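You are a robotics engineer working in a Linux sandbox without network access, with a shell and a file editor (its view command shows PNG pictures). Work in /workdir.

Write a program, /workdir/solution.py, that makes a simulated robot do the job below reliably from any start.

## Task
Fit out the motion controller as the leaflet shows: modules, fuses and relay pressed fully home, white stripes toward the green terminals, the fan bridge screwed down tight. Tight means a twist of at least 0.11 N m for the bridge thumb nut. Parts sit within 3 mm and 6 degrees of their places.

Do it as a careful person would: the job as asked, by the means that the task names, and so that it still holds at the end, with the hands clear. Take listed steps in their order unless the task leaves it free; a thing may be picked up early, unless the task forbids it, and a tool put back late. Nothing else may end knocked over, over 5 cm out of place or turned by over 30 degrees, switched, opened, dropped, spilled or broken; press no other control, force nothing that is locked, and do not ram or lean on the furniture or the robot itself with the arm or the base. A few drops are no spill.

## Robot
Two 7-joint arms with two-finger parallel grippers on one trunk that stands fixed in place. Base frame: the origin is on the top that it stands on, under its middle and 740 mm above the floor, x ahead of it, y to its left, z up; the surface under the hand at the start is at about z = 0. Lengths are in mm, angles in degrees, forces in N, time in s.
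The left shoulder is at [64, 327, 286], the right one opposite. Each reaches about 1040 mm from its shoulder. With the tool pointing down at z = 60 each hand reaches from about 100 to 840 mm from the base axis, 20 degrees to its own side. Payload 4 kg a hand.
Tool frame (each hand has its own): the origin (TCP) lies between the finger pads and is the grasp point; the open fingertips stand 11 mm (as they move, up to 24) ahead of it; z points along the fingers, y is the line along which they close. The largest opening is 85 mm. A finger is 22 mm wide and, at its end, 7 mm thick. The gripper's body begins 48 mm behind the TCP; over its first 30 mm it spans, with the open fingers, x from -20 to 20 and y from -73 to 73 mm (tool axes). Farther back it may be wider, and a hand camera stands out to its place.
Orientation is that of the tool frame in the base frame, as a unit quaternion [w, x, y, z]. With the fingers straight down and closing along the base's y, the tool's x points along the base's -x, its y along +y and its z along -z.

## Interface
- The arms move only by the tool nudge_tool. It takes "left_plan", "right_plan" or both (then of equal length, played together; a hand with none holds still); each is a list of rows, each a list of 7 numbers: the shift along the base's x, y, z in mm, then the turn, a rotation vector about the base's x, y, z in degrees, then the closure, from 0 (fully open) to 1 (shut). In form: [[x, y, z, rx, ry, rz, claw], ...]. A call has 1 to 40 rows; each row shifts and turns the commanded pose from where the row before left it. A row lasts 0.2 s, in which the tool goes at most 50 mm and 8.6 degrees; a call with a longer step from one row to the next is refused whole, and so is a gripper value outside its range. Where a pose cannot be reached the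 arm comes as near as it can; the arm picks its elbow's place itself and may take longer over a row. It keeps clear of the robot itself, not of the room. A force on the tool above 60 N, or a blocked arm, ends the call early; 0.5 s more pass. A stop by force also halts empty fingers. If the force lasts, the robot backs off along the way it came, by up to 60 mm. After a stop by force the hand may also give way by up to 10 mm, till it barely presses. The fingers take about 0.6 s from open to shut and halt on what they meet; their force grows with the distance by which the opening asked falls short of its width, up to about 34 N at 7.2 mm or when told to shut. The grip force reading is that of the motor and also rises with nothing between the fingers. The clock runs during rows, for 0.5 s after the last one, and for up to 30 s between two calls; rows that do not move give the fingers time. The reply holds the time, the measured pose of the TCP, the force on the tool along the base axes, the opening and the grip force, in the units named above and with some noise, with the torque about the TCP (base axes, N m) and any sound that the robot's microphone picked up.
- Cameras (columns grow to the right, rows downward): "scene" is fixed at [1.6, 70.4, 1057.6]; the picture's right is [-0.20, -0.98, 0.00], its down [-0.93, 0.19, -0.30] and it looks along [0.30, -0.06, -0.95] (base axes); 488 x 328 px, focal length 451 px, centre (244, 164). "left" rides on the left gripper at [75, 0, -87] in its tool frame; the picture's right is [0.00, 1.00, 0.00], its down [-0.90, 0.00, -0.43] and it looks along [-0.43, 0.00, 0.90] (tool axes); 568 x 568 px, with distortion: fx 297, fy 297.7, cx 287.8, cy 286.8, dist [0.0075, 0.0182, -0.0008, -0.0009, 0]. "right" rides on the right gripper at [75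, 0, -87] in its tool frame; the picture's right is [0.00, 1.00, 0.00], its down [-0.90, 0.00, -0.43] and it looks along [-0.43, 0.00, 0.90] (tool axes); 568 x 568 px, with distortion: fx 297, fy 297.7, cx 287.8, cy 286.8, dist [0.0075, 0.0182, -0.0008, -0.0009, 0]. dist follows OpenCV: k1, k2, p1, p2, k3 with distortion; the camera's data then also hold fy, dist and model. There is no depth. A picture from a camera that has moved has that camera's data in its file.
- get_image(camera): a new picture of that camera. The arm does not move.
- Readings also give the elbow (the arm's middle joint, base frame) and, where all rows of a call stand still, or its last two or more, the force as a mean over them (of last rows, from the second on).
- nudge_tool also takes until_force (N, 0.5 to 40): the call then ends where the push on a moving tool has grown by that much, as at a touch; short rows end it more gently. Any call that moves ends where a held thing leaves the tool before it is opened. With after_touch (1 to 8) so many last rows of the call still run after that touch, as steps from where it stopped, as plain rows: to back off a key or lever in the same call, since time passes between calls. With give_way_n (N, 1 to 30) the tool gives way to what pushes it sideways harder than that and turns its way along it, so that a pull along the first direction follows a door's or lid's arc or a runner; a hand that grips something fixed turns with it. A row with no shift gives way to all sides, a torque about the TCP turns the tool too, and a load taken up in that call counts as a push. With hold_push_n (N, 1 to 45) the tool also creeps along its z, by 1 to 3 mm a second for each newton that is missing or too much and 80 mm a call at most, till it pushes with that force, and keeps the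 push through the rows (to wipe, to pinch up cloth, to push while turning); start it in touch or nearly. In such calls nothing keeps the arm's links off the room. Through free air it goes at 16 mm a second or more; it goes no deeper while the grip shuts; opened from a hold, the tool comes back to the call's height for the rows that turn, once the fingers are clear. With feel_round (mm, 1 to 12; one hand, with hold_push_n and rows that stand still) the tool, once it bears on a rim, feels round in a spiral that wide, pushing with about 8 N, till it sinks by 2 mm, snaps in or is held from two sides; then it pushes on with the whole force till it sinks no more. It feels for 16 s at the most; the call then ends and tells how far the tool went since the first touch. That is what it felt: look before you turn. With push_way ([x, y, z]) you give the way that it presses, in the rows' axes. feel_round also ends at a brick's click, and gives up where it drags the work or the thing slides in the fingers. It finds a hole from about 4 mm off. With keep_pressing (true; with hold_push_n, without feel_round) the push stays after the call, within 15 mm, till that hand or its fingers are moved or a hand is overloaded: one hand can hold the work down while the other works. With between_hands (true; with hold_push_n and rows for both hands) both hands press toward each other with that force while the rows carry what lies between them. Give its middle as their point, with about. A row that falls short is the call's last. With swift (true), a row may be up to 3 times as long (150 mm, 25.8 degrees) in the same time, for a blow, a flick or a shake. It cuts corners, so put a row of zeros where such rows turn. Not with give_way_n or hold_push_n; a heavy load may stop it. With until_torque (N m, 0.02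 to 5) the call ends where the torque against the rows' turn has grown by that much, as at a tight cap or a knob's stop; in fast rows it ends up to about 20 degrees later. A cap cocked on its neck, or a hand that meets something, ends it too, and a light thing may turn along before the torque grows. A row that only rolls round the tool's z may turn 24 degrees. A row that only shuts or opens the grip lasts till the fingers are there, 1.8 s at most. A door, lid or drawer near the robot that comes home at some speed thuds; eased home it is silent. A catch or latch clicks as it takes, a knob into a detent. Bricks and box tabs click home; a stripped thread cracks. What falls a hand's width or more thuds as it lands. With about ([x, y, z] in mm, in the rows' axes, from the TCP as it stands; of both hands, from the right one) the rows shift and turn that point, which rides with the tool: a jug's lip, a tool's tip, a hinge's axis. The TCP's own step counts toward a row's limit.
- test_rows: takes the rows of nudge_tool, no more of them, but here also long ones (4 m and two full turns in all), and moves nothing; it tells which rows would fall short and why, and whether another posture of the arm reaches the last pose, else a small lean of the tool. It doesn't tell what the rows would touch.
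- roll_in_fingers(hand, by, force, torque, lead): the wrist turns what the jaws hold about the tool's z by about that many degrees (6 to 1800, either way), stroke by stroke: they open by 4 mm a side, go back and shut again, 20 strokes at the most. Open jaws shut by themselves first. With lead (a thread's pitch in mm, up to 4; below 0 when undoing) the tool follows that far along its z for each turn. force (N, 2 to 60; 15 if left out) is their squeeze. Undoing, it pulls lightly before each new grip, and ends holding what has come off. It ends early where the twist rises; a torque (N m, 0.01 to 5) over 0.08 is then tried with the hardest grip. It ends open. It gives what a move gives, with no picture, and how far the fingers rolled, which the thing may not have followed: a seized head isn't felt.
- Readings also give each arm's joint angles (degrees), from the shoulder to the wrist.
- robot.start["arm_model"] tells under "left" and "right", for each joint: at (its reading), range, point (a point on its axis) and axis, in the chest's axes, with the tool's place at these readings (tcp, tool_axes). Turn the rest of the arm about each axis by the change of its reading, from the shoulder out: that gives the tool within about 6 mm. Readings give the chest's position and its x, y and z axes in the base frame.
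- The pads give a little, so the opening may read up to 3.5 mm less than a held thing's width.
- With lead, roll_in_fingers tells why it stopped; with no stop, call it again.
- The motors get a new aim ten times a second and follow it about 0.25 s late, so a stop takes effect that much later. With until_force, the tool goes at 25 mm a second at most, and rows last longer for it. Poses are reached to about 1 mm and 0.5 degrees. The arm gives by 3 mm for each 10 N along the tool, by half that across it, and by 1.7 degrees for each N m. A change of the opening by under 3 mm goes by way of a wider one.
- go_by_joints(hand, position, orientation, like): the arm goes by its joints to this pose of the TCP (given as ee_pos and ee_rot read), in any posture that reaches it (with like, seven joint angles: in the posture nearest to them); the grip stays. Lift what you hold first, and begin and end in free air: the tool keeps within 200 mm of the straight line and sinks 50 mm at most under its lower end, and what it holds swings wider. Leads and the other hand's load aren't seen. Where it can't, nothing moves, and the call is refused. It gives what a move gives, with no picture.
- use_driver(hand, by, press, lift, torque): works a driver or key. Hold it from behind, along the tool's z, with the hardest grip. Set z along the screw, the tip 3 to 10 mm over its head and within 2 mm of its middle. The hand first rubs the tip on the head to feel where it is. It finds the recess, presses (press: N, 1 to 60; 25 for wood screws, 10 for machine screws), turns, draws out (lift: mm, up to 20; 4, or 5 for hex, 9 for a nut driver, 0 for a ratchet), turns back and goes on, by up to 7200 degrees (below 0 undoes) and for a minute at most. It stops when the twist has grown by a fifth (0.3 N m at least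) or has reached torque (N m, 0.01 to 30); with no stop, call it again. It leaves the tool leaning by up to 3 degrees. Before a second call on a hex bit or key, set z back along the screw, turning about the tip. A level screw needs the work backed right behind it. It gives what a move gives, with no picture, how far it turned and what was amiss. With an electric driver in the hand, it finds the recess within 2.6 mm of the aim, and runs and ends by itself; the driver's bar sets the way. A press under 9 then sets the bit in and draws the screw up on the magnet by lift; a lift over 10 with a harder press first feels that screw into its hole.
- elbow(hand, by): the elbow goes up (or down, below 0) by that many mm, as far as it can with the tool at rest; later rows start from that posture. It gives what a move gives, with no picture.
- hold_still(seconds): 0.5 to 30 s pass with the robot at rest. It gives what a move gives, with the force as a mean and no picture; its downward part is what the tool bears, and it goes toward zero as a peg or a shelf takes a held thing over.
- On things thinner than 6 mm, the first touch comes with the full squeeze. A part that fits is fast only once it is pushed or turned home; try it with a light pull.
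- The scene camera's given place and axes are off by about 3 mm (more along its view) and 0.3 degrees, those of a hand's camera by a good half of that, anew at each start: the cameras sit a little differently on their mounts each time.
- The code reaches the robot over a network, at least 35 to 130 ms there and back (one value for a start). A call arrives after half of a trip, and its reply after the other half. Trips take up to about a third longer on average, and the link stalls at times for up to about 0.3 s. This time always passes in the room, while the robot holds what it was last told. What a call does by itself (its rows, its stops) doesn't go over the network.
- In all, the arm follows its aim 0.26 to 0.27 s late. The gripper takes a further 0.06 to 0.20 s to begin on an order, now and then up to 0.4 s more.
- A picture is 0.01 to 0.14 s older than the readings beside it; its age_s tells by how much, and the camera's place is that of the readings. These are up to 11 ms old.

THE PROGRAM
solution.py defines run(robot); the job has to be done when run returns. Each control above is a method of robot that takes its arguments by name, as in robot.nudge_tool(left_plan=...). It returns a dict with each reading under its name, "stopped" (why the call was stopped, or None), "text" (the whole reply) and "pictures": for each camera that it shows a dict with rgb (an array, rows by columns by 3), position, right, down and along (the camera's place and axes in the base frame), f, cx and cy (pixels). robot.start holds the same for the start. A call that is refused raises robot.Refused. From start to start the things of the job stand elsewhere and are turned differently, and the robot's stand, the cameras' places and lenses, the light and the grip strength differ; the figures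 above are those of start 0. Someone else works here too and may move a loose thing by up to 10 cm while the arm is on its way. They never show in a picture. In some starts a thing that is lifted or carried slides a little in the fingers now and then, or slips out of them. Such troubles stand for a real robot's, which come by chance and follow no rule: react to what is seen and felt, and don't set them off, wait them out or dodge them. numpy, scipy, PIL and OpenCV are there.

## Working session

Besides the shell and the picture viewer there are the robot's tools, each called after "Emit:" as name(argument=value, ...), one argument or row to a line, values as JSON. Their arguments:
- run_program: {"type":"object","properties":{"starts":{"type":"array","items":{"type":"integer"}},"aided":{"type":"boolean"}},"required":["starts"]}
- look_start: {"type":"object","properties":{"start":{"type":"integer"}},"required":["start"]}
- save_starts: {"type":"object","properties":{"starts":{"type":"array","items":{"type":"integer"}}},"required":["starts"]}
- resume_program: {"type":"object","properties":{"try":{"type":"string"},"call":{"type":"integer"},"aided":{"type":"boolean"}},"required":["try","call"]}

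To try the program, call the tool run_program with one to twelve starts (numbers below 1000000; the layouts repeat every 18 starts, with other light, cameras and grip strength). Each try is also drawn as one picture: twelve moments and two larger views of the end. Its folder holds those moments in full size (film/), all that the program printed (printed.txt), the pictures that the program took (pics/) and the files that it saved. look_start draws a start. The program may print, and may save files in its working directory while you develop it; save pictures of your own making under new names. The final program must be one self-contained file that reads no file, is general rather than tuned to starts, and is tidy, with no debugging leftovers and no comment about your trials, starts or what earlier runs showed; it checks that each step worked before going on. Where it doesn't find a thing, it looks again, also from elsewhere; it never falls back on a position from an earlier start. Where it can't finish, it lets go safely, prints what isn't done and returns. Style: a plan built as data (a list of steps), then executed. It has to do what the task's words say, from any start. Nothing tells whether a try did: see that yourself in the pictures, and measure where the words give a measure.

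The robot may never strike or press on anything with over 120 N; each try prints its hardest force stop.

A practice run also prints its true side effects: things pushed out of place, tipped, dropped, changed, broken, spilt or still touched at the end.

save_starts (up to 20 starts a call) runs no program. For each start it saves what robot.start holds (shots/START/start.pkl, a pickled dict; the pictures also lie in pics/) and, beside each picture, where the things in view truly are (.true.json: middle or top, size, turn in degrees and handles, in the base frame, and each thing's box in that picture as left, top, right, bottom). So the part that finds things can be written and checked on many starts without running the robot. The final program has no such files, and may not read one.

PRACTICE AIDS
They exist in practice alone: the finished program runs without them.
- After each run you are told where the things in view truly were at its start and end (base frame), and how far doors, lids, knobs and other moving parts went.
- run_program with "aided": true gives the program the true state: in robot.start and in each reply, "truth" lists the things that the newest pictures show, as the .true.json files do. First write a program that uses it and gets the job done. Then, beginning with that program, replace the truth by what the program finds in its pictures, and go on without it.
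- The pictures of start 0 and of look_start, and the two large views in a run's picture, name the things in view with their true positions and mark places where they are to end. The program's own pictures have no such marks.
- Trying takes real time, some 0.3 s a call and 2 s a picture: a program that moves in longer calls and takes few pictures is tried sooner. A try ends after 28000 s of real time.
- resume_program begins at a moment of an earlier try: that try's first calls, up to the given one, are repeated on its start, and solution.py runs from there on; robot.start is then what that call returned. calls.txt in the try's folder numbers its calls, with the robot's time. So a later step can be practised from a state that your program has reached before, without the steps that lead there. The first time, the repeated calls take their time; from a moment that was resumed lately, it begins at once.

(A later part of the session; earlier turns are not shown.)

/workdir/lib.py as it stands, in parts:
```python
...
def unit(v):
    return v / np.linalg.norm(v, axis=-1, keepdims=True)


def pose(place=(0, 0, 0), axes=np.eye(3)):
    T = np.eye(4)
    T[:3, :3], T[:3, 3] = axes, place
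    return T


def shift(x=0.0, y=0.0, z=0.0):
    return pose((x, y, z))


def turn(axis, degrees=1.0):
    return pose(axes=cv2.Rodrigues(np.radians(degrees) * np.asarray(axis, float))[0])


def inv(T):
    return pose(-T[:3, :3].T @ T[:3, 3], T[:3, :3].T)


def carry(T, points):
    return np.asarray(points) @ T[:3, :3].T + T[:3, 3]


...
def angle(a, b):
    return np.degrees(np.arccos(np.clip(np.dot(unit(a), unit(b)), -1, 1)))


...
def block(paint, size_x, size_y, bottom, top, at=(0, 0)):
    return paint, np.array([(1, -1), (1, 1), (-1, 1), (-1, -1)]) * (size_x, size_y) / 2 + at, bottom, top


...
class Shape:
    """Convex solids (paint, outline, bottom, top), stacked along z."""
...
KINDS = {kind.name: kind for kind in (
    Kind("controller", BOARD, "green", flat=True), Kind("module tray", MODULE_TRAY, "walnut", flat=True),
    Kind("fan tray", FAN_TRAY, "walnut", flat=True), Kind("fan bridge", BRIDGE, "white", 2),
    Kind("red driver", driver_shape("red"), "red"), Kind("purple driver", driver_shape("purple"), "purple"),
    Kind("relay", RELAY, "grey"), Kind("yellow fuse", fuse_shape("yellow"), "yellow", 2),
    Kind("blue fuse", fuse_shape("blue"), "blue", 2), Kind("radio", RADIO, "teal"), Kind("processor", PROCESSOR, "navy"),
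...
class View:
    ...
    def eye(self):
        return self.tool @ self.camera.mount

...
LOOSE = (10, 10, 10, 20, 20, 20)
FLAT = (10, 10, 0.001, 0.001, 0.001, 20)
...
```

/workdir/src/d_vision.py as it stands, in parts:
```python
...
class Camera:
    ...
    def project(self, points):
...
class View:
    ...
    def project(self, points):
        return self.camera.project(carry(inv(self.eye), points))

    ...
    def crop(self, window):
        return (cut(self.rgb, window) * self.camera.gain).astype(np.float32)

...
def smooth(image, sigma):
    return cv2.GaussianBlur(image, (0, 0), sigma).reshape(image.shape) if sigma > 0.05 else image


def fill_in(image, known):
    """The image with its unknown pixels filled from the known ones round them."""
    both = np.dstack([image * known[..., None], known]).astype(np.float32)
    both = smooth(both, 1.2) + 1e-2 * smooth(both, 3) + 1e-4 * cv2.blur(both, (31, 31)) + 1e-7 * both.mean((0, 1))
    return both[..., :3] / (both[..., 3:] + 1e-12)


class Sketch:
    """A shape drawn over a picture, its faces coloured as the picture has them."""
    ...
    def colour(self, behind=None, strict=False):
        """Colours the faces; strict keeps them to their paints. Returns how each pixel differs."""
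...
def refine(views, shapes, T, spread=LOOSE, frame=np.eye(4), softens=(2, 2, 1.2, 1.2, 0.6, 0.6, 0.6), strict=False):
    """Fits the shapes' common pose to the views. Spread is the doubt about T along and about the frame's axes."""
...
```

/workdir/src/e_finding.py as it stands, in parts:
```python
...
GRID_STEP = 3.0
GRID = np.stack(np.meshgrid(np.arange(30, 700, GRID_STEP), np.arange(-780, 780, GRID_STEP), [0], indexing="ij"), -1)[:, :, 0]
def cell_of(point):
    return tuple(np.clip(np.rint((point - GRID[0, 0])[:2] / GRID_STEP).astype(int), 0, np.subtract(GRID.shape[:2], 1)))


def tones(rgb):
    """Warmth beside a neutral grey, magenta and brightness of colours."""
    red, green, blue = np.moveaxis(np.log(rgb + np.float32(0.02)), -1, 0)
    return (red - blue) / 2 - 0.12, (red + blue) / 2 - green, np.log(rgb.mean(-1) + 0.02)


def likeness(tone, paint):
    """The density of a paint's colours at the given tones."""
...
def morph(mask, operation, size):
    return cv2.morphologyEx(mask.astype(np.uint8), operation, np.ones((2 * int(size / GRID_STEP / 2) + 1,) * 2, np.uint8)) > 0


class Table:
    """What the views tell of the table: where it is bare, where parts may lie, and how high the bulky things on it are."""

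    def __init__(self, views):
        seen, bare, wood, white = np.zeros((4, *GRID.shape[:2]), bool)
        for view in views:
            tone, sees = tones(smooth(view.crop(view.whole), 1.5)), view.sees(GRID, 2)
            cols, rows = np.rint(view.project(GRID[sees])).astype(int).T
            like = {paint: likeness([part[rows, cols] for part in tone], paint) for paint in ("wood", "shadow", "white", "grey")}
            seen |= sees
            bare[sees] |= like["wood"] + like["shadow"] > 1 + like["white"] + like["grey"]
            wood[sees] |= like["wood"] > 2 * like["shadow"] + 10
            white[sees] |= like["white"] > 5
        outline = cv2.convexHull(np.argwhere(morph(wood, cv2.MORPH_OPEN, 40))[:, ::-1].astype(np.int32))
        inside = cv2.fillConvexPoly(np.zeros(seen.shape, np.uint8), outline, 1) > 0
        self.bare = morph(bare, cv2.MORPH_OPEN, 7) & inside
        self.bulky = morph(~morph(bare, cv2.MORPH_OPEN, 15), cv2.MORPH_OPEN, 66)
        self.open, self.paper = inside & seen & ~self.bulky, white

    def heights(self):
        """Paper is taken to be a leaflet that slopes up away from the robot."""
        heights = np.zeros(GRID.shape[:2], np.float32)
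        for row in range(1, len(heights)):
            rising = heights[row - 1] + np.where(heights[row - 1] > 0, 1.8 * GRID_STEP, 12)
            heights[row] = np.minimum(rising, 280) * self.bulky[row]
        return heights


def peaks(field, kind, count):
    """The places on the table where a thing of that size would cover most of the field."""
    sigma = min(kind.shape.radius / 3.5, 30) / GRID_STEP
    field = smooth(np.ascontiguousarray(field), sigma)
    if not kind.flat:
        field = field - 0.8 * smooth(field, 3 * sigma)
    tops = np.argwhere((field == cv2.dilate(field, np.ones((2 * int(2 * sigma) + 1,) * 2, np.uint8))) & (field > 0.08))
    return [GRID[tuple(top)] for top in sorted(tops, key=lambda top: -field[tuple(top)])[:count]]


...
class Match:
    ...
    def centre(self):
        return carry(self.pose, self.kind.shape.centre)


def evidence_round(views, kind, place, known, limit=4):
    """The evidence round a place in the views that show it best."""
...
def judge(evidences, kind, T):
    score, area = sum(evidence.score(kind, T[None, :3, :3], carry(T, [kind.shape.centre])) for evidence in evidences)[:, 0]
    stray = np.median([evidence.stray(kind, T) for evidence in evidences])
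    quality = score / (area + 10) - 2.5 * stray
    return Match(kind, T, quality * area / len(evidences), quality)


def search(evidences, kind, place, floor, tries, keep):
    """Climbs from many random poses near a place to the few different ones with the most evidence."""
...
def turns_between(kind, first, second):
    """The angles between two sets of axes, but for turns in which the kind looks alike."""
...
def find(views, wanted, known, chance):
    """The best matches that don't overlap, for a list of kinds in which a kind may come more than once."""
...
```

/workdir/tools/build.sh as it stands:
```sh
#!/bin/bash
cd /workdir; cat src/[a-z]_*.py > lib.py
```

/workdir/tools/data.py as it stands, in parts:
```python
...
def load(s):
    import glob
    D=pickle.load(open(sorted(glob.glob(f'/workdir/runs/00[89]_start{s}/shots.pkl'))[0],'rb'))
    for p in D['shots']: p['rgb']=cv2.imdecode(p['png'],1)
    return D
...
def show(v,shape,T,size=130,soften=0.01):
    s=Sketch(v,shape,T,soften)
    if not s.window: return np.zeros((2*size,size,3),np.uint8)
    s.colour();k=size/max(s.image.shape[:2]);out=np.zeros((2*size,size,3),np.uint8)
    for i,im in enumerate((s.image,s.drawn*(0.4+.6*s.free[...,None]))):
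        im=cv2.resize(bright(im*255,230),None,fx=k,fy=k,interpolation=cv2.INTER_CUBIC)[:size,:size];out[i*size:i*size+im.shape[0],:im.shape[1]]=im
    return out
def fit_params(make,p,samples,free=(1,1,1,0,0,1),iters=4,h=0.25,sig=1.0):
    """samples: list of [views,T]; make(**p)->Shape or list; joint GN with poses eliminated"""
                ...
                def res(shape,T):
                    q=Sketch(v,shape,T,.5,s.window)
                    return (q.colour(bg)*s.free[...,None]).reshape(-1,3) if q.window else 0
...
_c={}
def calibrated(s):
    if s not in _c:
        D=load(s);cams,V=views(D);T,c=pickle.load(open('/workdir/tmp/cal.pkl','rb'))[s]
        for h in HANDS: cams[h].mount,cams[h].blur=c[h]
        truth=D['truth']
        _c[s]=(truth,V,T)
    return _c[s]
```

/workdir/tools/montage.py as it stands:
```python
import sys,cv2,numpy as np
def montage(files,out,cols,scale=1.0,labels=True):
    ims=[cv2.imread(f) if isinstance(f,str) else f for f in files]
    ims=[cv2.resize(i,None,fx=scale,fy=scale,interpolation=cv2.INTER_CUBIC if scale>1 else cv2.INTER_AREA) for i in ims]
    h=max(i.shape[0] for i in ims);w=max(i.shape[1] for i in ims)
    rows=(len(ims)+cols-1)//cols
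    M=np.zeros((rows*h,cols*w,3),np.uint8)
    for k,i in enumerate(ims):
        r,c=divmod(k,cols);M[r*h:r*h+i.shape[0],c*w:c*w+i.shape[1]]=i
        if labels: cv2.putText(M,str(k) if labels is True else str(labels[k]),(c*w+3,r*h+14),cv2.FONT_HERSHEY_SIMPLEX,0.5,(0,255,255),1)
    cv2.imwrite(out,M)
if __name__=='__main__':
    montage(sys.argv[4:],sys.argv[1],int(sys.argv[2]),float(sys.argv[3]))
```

View /workdir/tmp/m.png

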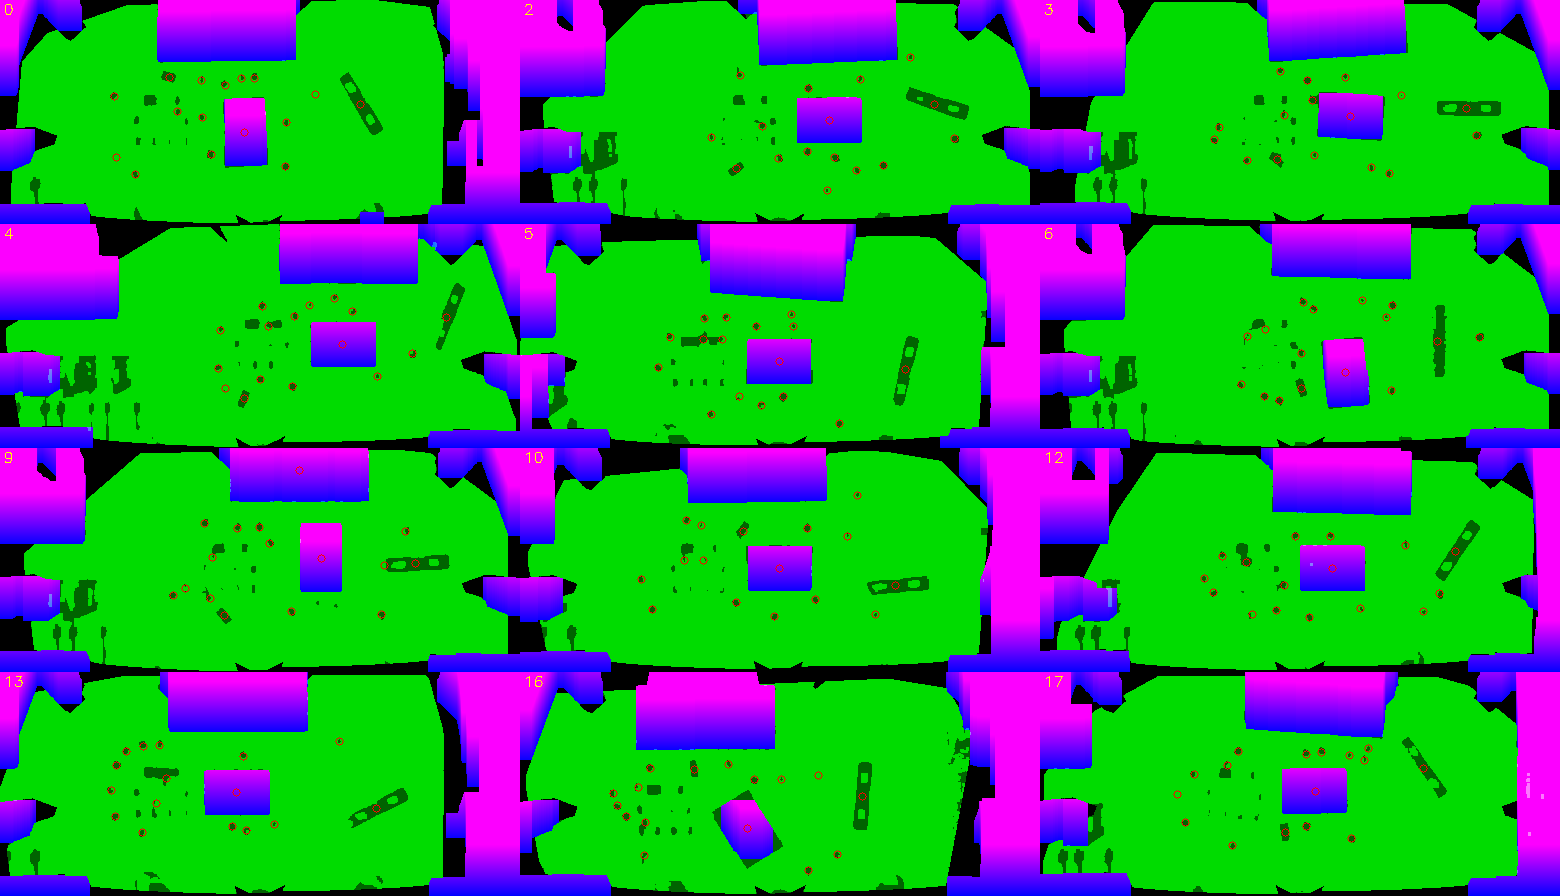

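```bash
cd /workdir && python3 - <<'E'
p='src/e_finding.py';s=open(p).read()
a=s.index('class Table:');b=s.index('def peaks')
s=s[:a]+'''def footprint(shape, T, margin):
    outline = cv2.convexHull(np.int32((carry(T, shape.corners) - GRID[0, 0])[:, 1::-1] / GRID_STEP + 0.5))
    return morph(cv2.fillConvexPoly(np.zeros(GRID.shape[:2], np.uint8), outline, 1), cv2.MORPH_DILATE, 2 * margin)


class Table:
    """What the views tell of the table: where it is bare, where parts may lie, and how high the other things on it are."""

    def __init__(self, views):
        seen, bare, wood = np.zeros((3, *GRID.shape[:2]), bool)
        for view in views:
            sees = view.sees(GRID, 2)
            cols, rows = np.rint(view.project(GRID[sees])).astype(int).T
            tone = tones(smooth(view.crop(view.whole), 1.5)[rows, cols])
            like = {paint: likeness(tone, paint) for paint in ("wood", "shadow", "white", "grey")}
            seen |= sees
            bare[sees] |= like["wood"] + like["shadow"] > 1 + like["white"] + like["grey"]
            wood[sees] |= like["wood"] > 2 * like["shadow"] + 10
        outline = cv2.convexHull(np.argwhere(morph(wood, cv2.MORPH_OPEN, 40))[:, ::-1].astype(np.int32))
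        self.top = (cv2.fillConvexPoly(np.zeros(seen.shape, np.uint8), outline, 1) > 0) & seen
        self.covered, self.seen = ~morph(bare, cv2.MORPH_OPEN, 15), seen

    def explain(self, shape, T):
        self.covered &= ~footprint(shape, T, 8)

    @property
    def bulky(self):
        return morph(self.covered, cv2.MORPH_OPEN, 66)

    def heights(self):
        """Bulky things are taken for leaflets that slope up away from the robot, the others to be as high as a hand is wide."""
        heights, bulky = np.zeros(GRID.shape[:2], np.float32), self.bulky
        for row in range(1, len(heights)):
            heights[row] = np.clip(heights[row - 1] + 1.8 * GRID_STEP, 12, 280) * bulky[row]
        others = morph(self.covered & ~morph(bulky, cv2.MORPH_DILATE, 12) & self.seen, cv2.MORPH_OPEN, 22)
        return np.maximum(heights, 100 * morph(others, cv2.MORPH_DILATE, 40))


'''+s[b:]
s+='''

def mismatches(views, shape, poses):
    """How badly each of the poses explains the views, as a share of the least."""
    errors = np.zeros(len(poses))
    for view in views:
        window = view.window(np.vstack([carry(T, shape.corners) for T in poses]), 7)
        sketches = [Sketch(view, shape, T, 0.5, window) for T in poses] if window else []
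        if sketches and all(sketch.window for sketch in sketches):
            inside, free = np.max([sketch.inside for sketch in sketches], 0), np.min([sketch.free for sketch in sketches], 0)
            behind = fill_in(sketches[0].image, (inside < 0.03) * free)
            sizes = [np.sum(sketch.colour(behind, strict=True) ** 2, 2) for sketch in sketches]
            errors += [np.sum(np.log1p(size / 0.06 ** 2) * free * (inside >= 0.03)) for size in sizes]
    return (errors + 1) / (errors.min() + 1)


def look_alikes(kind, T):
    """The pose turned in the ways that may be taken for it."""
    about = shift(*kind.shape.centre)
    turns = [turn(Z, 180), turn(X, 180), turn(Y, 180)] + [turn(Z, 90), turn(Z, -90)] * (kind.name == "relay")
    return [T @ about @ change @ inv(about) for change in turns]


def locate(views, kind, place, known, floor):
    """The exact pose of a thing near a place, with the evidence for it."""
    evidences = evidence_round(views, kind, place, known, 3)
    if not evidences:
        return None
    views, shapes = [evidence.view for evidence in evidences], [kind.shape]
    spread = FLAT if kind.flat else LOOSE
    guesses = [judge(evidences, kind, T) for T in search(evidences, kind, place, floor, 600, 6)]
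    best = max(guesses, key=lambda guess: guess.score)
    if best.quality < 0:
        return best
    poses, fresh = [], [guess.pose for guess in guesses if guess.score > 0.55 * best.score]
    for _ in range(2):
        for T in fresh:
            if not poses or turns_between(kind, T[None, :3, :3], np.array(poses)[:, :3, :3]).min() > 20:
                poses.append(refine(views, shapes, T, spread, softens=(1.5, 1.2, 1, 0.8, 0.6, 0.6), strict=True))
        matches = [judge(evidences, kind, T) for T in poses]
        costs = mismatches(views, kind.shape, poses) - 0.5 * np.array([match.score for match in matches]) / best.score
        fresh = [] if kind.flat else look_alikes(kind, poses[np.argmin(costs)])
    locate.debug = matches, mismatches(views, kind.shape, poses), costs
    return judge(evidences, kind, refine(views, shapes, poses[np.argmin(costs)], spread, softens=(0.8, 0.6, 0.5, 0.5)))
'''
open(p,'w').write(s)
E
tools/build.sh
cat > tmp/t14.py <<'E'
import sys,time;sys.path.insert(0,'tools')
from data import *
import data
N={'red driver module':'red driver','purple driver module':'purple driver','processor module':'processor','radio module':'radio','brass spacer':'spacer','bridge thumb nut':'thumb nut','motion controller':'controller'}
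for s in map(int,sys.argv[1:]):
    truth,V,B=calibrated(s);V=[v for v in V if v.tag=='survey'];known=[];t0=time.time();out=[];allf=[]
    tb=Table(V);chance=tb.top*1.;qs=[]
    for names in(['controller'],['module tray'],['fan bridge'],['fan tray'],['red driver']*2+['purple driver']*3+['relay','yellow fuse','blue fuse','radio','processor']+['spacer','thumb nut']*2):
        found,ms=find(V,[KINDS[n] for n in names],known,chance*(GRID[...,0]<500) if not known else chance)
        for m in found:
            if m.kind.shape.radius>50: m.pose=refine([e.view for e in evidence_round(V,m.kind,m.centre,[],3)],[m.kind.shape],m.pose,FLAT if m.kind.flat else LOOSE,softens=(3,2,2,1))
            known.append((m.kind.shape,m.pose));tb.explain(m.kind.shape,m.pose);allf.append((m.kind.name,m.pose))
        chance=tb.top*~tb.bulky*np.clip((750-np.linalg.norm(GRID-known[0][1][:3,3],axis=2))/300,.05,1)
        for m in ms:
            d=min([(np.linalg.norm(m.centre-t['centre']),t['tilt']) for t in truth if N.get(t['name'],t['name'])==m.kind.name] or [(-1,0)])
            if m in found:
                qs.append(m.quality)
                if d[0]>8 and m.kind.name!='controller' or m.quality<1.3: out.append(f"**{m.kind.name} {m.quality:.1f} d{d[0]:.0f} {m.centre[:2].round()}")
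            elif m.quality*chance[cell_of(m.centre)]>.9 and not any(np.linalg.norm(m.centre-f.centre)<25 for f in found): out.append(f"(rej {m.kind.name} {m.quality:.1f} {m.centre.round()})")
        if len(found)<len(names): out.append(f'FEW {len(found)}/{len(names)}')
    pickle.dump(allf,open(f'tmp/found{s}.pkl','wb'))
    print(s,round(time.time()-t0),'; '.join(out));data._c.clear()
E
export OMP_NUM_THREADS=1; (python3 tmp/t14.py 0 2 3 9 10 12 > tmp/a.txt 2>&1 & python3 tmp/t14.py 4 5 6 13 16 17 > tmp/b.txt 2>&1; wait); cat tmp/a.txt tmp/b.txt
```

```text
0 45 
2 34 (rej radio 1.2 [647.  70.  23.])
3 30 
9 42 **processor 1.6 d10 [198. 105.]
10 42 **fan bridge 1.1 d12 [ 284. -355.]; **purple driver 1.3 d2 [483. 280.]; (rej relay 1.1 [ 278. -262.   19.])
12 61 **fan bridge 0.6 d4 [ 388. -466.]
4 46 (rej module tray 0.9 [ 330. -476.   16.]); **fan bridge 1.1 d4 [ 422. -561.]
5 35 **fan bridge 0.4 d15 [ 276. -373.]
6 32 
13 39 
16 38 (rej module tray 1.0 [ 303. -126.    8.]); **fan bridge 0.7 d3 [ 329. -247.]; (rej processor 1.0 [ 323. -251.   12.])
17 60 **fan bridge 0.7 d4 [ 413. -368.]
```

```bash
cd /workdir && cat > tmp/t15.py <<'E'
import sys,time;sys.path.insert(0,'tools')
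from data import *
import data
N={'red driver module':'red driver','purple driver module':'purple driver','processor module':'processor','radio module':'radio','brass spacer':'spacer','bridge thumb nut':'thumb nut','motion controller':'controller'}
ims=[];labs=[];E=[];res=[];tt=[]
for s in map(int,sys.argv[2:]):
    truth,V,B=calibrated(s);allf=[(KINDS[n],T) for n,T in pickle.load(open(f'tmp/found{s}.pkl','rb'))]
    for t in truth:
        vs=[v for v in V if v.tag==t['name']+'|%d,%d'%tuple(t['centre'][:2])]
        if not vs: continue
        k=KINDS[N.get(t['name'],t['name'])];c=np.array(t['centre'])
        me=min([f for f in allf if f[0] is k],key=lambda f:np.linalg.norm(carry(f[1],k.shape.centre)-c))
        t0=time.time();m=locate(vs,k,carry(me[1],k.shape.centre),[(f[0].shape,f[1]) for f in allf if f is not me],8);tt.append(time.time()-t0)
        d=m.centre-c;tilt=angle(m.pose[:3,2],Z);yaw=np.degrees(np.arctan2(m.pose[1,0],m.pose[0,0]));per=360/k.symmetry
        dy=(yaw-t['yaw']+per/2)%per-per/2 if k.symmetry<12 and t['tilt']<10 else 0
        dt=tilt-t['tilt'] if k.name!='spacer' else min(tilt,180-tilt)-t['tilt']
        ms,mis,costs=locate.debug;o=np.argsort(costs);res.append((s,t,k.name,m.pose))
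        margin=costs[o[1]]-costs[o[0]] if len(o)>1 else 9
        bad=np.linalg.norm(d)>1.8 or abs(dt)>5 or abs(dy)>3 or m.quality<1.2
        E.append((k.name,np.r_[d,dt,dy,margin]))
        if bad:
            print(s,k.name,'T',t['tilt'],'d',d.round(1),f'dt {dt:.0f} dy {dy:.0f} q {m.quality:.1f} margin {margin:.2f}')
        if bad or t['tilt']>10 and 'fuse' not in k.name: ims.append(np.hstack([show(v,k.shape,m.pose,95) for v in vs]));labs.append(f"{s} T{t['tilt']}"+('!' if bad else ''))
    data._c.clear()
print('time',np.mean(tt),np.max(tt))
pickle.dump((E,ims,labs,res),open(f'tmp/r{sys.argv[1]}.pkl','wb'))
E
cat > tmp/t16.py <<'E'
import sys;sys.path.insert(0,'tools')
from data import *
A,B=[pickle.load(open(f'tmp/r{k}.pkl','rb')) for k in 'ab'];E,ims,labs,res=[a+b for a,b in zip(A,B)]
for n in KINDS:
    e=np.array([x for k,x in E if k==n])
    if len(e): print(f'{n:14}',len(e),'med',np.median(e,0),'mad',np.median(np.abs(e-np.median(e,0)),0)[:5],'minmargin',e[:,5].min().round(2))
montage(ims[:48],'tmp/m.png',8,1,labs)
E
export OMP_NUM_THREADS=1; (python3 tmp/t15.py a 0 2 3 9 10 12 > tmp/a.txt 2>&1 & python3 tmp/t15.py b 4 5 6 13 16 17 > tmp/b.txt 2>&1; wait); cat tmp/a.txt tmp/b.txt; python3 tmp/t16.py
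```

```text
0 purple driver T 0 d [-0.   0.3  0.4] dt 6 dy 0 q 2.4 margin 0.22
0 blue fuse T 87 d [ 0.9  0.4 -1.8] dt 3 dy 0 q 2.5 margin 0.17
0 radio T 0 d [-0.2  0.3  0.4] dt 7 dy 1 q 2.3 margin 0.42
2 purple driver T 0 d [ 0.1  0.3 -0.8] dt 11 dy -0 q 2.3 margin 0.57
2 relay T 90 d [ 3.9 -0.7 -4.4] dt -85 dy 0 q 2.1 margin 0.02
2 thumb nut T 0 d [ 0.4  0.5 -0.3] dt 6 dy 0 q 2.1 margin 0.45
3 red driver T 0 d [0.1 0.2 0.2] dt 6 dy 0 q 2.3 margin 0.23
3 purple driver T 0 d [-0.2 -0.2  0.5] dt 7 dy 0 q 2.5 margin 0.41
3 purple driver T 0 d [ 0.6 -0.1 -0.1] dt 6 dy -0 q 2.3 margin 0.37
3 relay T 60 d [ 0.4 -0.2 -0.2] dt 7 dy 0 q 2.1 margin 0.03
9 red driver T 0 d [-0.   0.   0.1] dt 6 dy 1 q 2.2 margin 0.18
9 purple driver T 0 d [ 0.2  0.  -0.5] dt 6 dy 0 q 2.4 margin 0.44
9 thumb nut T 0 d [-0.5  0.2  0.2] dt 6 dy 0 q 2.2 margin 0.20
10 thumb nut T 0 d [0.4 1.1 0.5] dt 5 dy 0 q 2.2 margin 0.01
12 purple driver T 0 d [-0.8 -0.1  2. ] dt 3 dy 0 q 2.3 margin 0.23
time 2.7789705151861366 8.904446125030518
4 fan bridge T 17 d [-0.   1.4 -1.6] dt -6 dy 0 q 1.8 margin 1.03
4 purple driver T 0 d [ 0.4 -0.5 -0.2] dt 9 dy 0 q 2.4 margin 0.24
4 radio T 0 d [0.  0.5 2.3] dt 10 dy -0 q 2.3 margin 0.52
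4 thumb nut T 0 d [-1.3 -0.2 -1.3] dt 2 dy 0 q 2.2 margin 0.48
5 purple driver T 0 d [-0.3  0.1 -0.3] dt 10 dy 0 q 2.5 margin 0.38
5 thumb nut T 0 d [ 0.2 -1.1  0. ] dt 8 dy 0 q 2.1 margin 0.40
6 purple driver T 0 d [-0.1  0.5 -2.7] dt 26 dy -0 q 2.1 margin 0.52
6 blue fuse T 87 d [-0.1  0.3  1.1] dt 8 dy 0 q 2.6 margin 0.33
6 thumb nut T 0 d [ 0.9 -0.7 -0.1] dt 5 dy 0 q 2.2 margin 0.51
13 spacer T 0 d [-0.6  1.4 -0.1] dt 6 dy 0 q 1.7 margin 1.28
13 purple driver T 0 d [-0.2 -0.   2.1] dt 5 dy -0 q 2.3 margin 0.50
16 purple driver T 0 d [-0.4 -0.2 -4. ] dt 11 dy 0 q 2.2 margin 0.23
17 purple driver T 0 d [-0.6  0.1  2.3] dt 3 dy -0 q 2.4 margin 0.27
17 yellow fuse T 87 d [-1.   1.   1.5] dt -3 dy 0 q 2.3 margin 0.16
time 2.7420700841479833 8.356701850891113
fan bridge     12 med [-0.22  0.24 -0.91 -0.07  0.    2.07] mad [0.21 0.17 0.28 0.71 0.17] minmargin 1.03
red driver     24 med [-0.04  0.01  0.06  1.39 -0.03  0.34] mad [0.11 0.1  0.43 0.82 0.19] minmargin 0.04
purple driver  36 med [-0.1   0.06  0.07  1.7   0.    0.36] mad [0.13 0.14 0.34 1.18 0.2 ] minmargin 0.0
relay          12 med [ 0.12 -0.04 -0.29  0.67  0.    0.08] mad [0.35 0.31 0.36 0.45 0.16] minmargin 0.02
yellow fuse    12 med [-0.16  0.11 -0.07  3.16  0.    0.18] mad [0.22 0.3  0.7  1.54 0.  ] minmargin 0.1
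blue fuse      12 med [ 0.14  0.13 -0.59  3.44  0.    0.2 ] mad [0.21 0.27 0.42 0.3  0.  ] minmargin 0.03
radio          12 med [-0.01  0.11 -0.29  1.36  0.09  0.48] mad [0.11 0.19 0.18 1.4  0.12] minmargin 0.01
processor      12 med [ 0.04  0.14 -0.17  0.77  0.01  0.69] mad [0.3  0.21 0.27 0.15 0.26] minmargin 0.47
spacer         22 med [-0.53 -0.07 -0.07  2.46  0.    1.34] mad [0.16 0.33 0.2  0.9  0.  ] minmargin 0.45
thumb nut      24 med [-0.03 -0.04 -0.16  2.09  0.    0.15] mad [0.41 0.27 0.31 1.69 0.  ] minmargin 0.01
```

View /workdir/tmp/m.png

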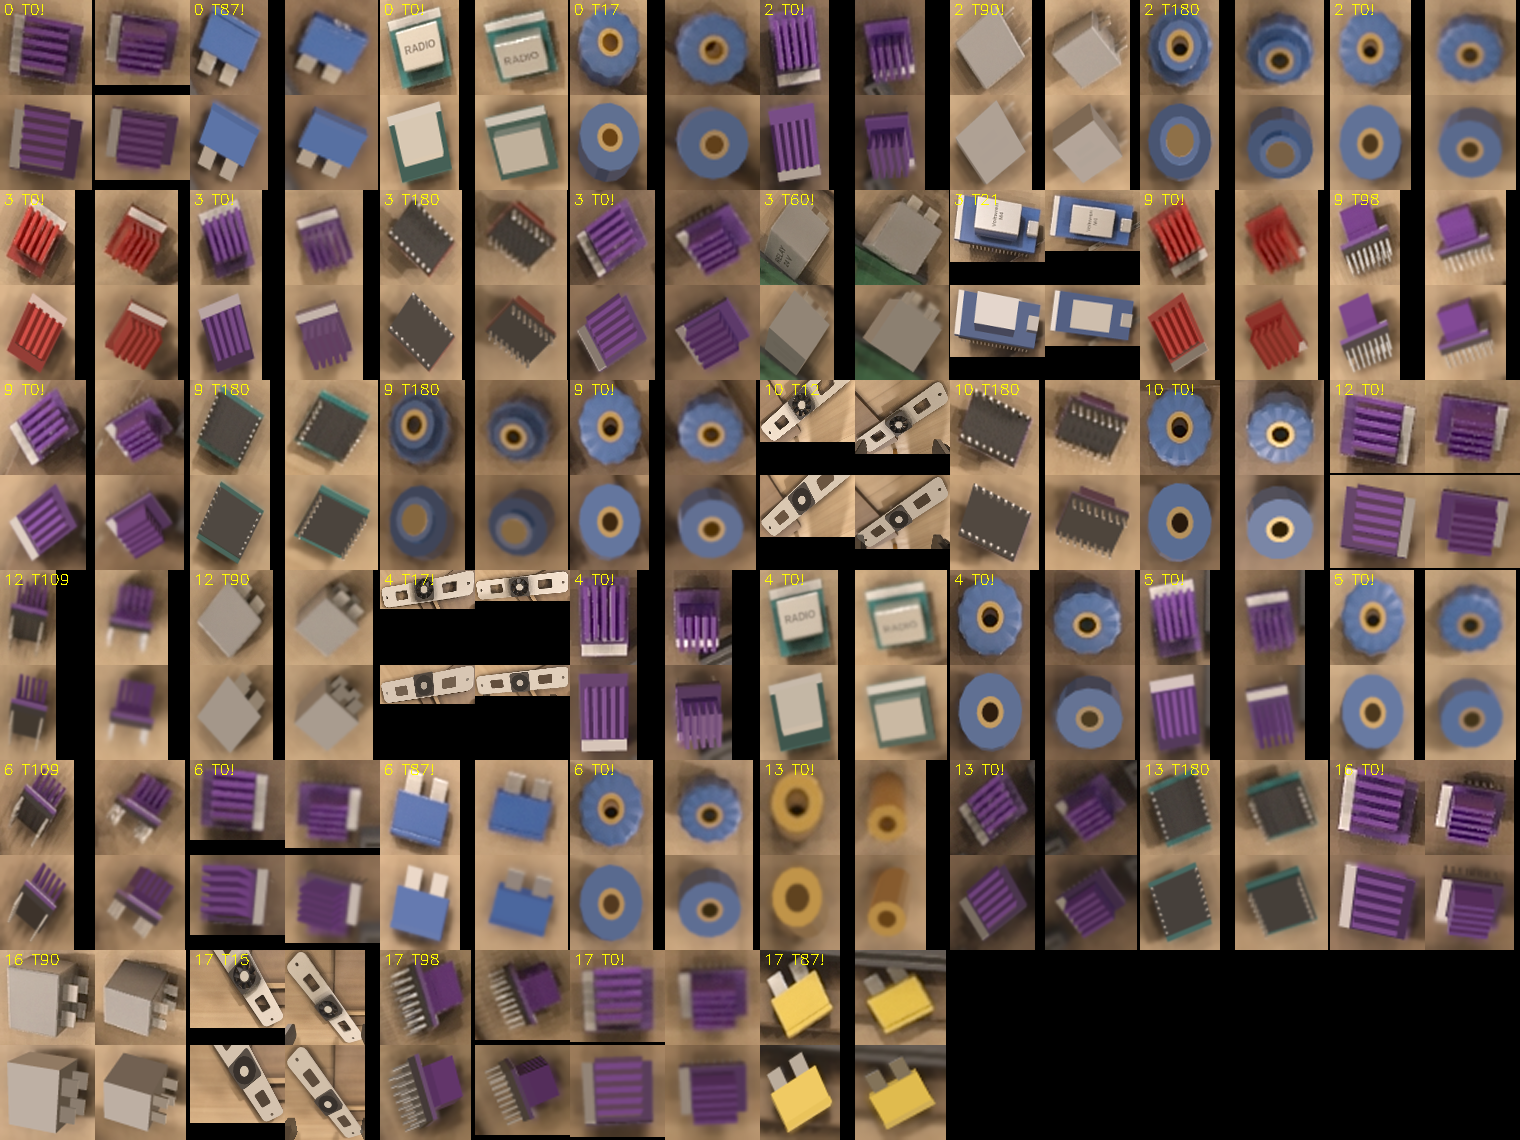

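```bash
cd /workdir && cat > tmp/t17.py <<'E'
import sys,time;sys.path.insert(0,'tools')
from data import *
import data
A,B=[pickle.load(open(f'tmp/r{k}.pkl','rb')) for k in 'ab'];res=A[3]+B[3]
col=sys.argv[1];S=[]
for s,t,n,P in res:
    if n==col+' fuse' and t['tilt']==87 and s in(0,4,10,3,13,16,2):
        truth,V,_=calibrated(s);vs=[v for v in V if v.tag==t['name']+'|%d,%d'%tuple(t['centre'][:2])]
        k=KINDS[n];c=carry(P,k.shape.centre);z=unit(P[:3,2]*(1,1,0));z=z*np.sin(np.radians(87))+Z*np.cos(np.radians(87));x=unit(np.cross(Z,z))
        R=np.c_[x,np.cross(z,x),z];c[2]=round(c[2]/8-.3)*8+2.7;P=pose(c-R@k.shape.centre,R)
        more=[v for v in V if v not in vs and v.sees(c,30) and np.linalg.norm(v.eye[:3,3]-c)<260][:2]
        S.append([vs+more,refine(vs,[k.shape],P,FLAT)]);print(t['centre'],t['foot_top_z'],end=' ')
def mk(bw,bx,bl,w,d,cz,cw,cd,top):
    return Shape(*[block("metal", bw, 0.8, 0, bl, (x, 0)) for x in (-bx, bx)], block(col, w, d, bl, cz), block(col, cw, cd, cz, top))
p=fit_params(mk,dict(bw=5.2,bx=4.65,bl=6.5,w=18.6,d=5.4,cz=17.5,cw=19.1,cd=6.2,top=19.5),S,(1,1,0,0,0,1),iters=6,h=.2)
montage([show(v,mk(**p),P,150) for vs,P in S[:5] for v in vs[:2]],f'tmp/f{col}.png',10,1,False)
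E
export OMP_NUM_THREADS=1; (python3 tmp/t17.py blue > tmp/a.txt 2>&1 & python3 tmp/t17.py yellow > tmp/b.txt 2>&1; wait); cat tmp/a.txt tmp/b.txt; python3 tools/montage.py tmp/m.png 1 1 tmp/fblue.png tmp/fyellow.png
```

```text
[366.0, 246.0, 11.0] [7.0, 14.0] [434.0, -88.0, 3.0] [-1.0, 6.0] [459.0, -23.0, 3.0] [-1.0, 6.0] [236.0, 128.0, 3.0] [-1.0, 6.0] [424.0, -104.0, 11.0] [7.0, 14.0] [419.0, 428.0, 3.0] [-1.0, 6.0] [377.0, 74.0, 3.0] [-1.0, 6.0] {'bw': 5.26, 'bx': 4.63, 'bl': 6.55, 'w': 18.65, 'd': 4.05, 'cz': 17.6, 'cw': 18.79, 'cd': 5.26, 'top': 20.36} last 0.08
[410.0, 435.0, 3.0] [-1.0, 6.0] [224.0, 2.0, 3.0] [-1.0, 6.0] [282.0, 254.0, 3.0] [-1.0, 6.0] [364.0, 227.0, 11.0] [7.0, 14.0] [266.0, 124.0, 3.0] [-1.0, 6.0] [461.0, 398.0, 3.0] [-1.0, 6.0] [300.0, 486.0, 3.0] [-1.0, 6.0] {'bw': 5.23, 'bx': 4.63, 'bl': 6.6, 'w': 18.8, 'd': 4.29, 'cz': 17.49, 'cw': 18.94, 'cd': 5.33, 'top': 20.42} last 0.06
```

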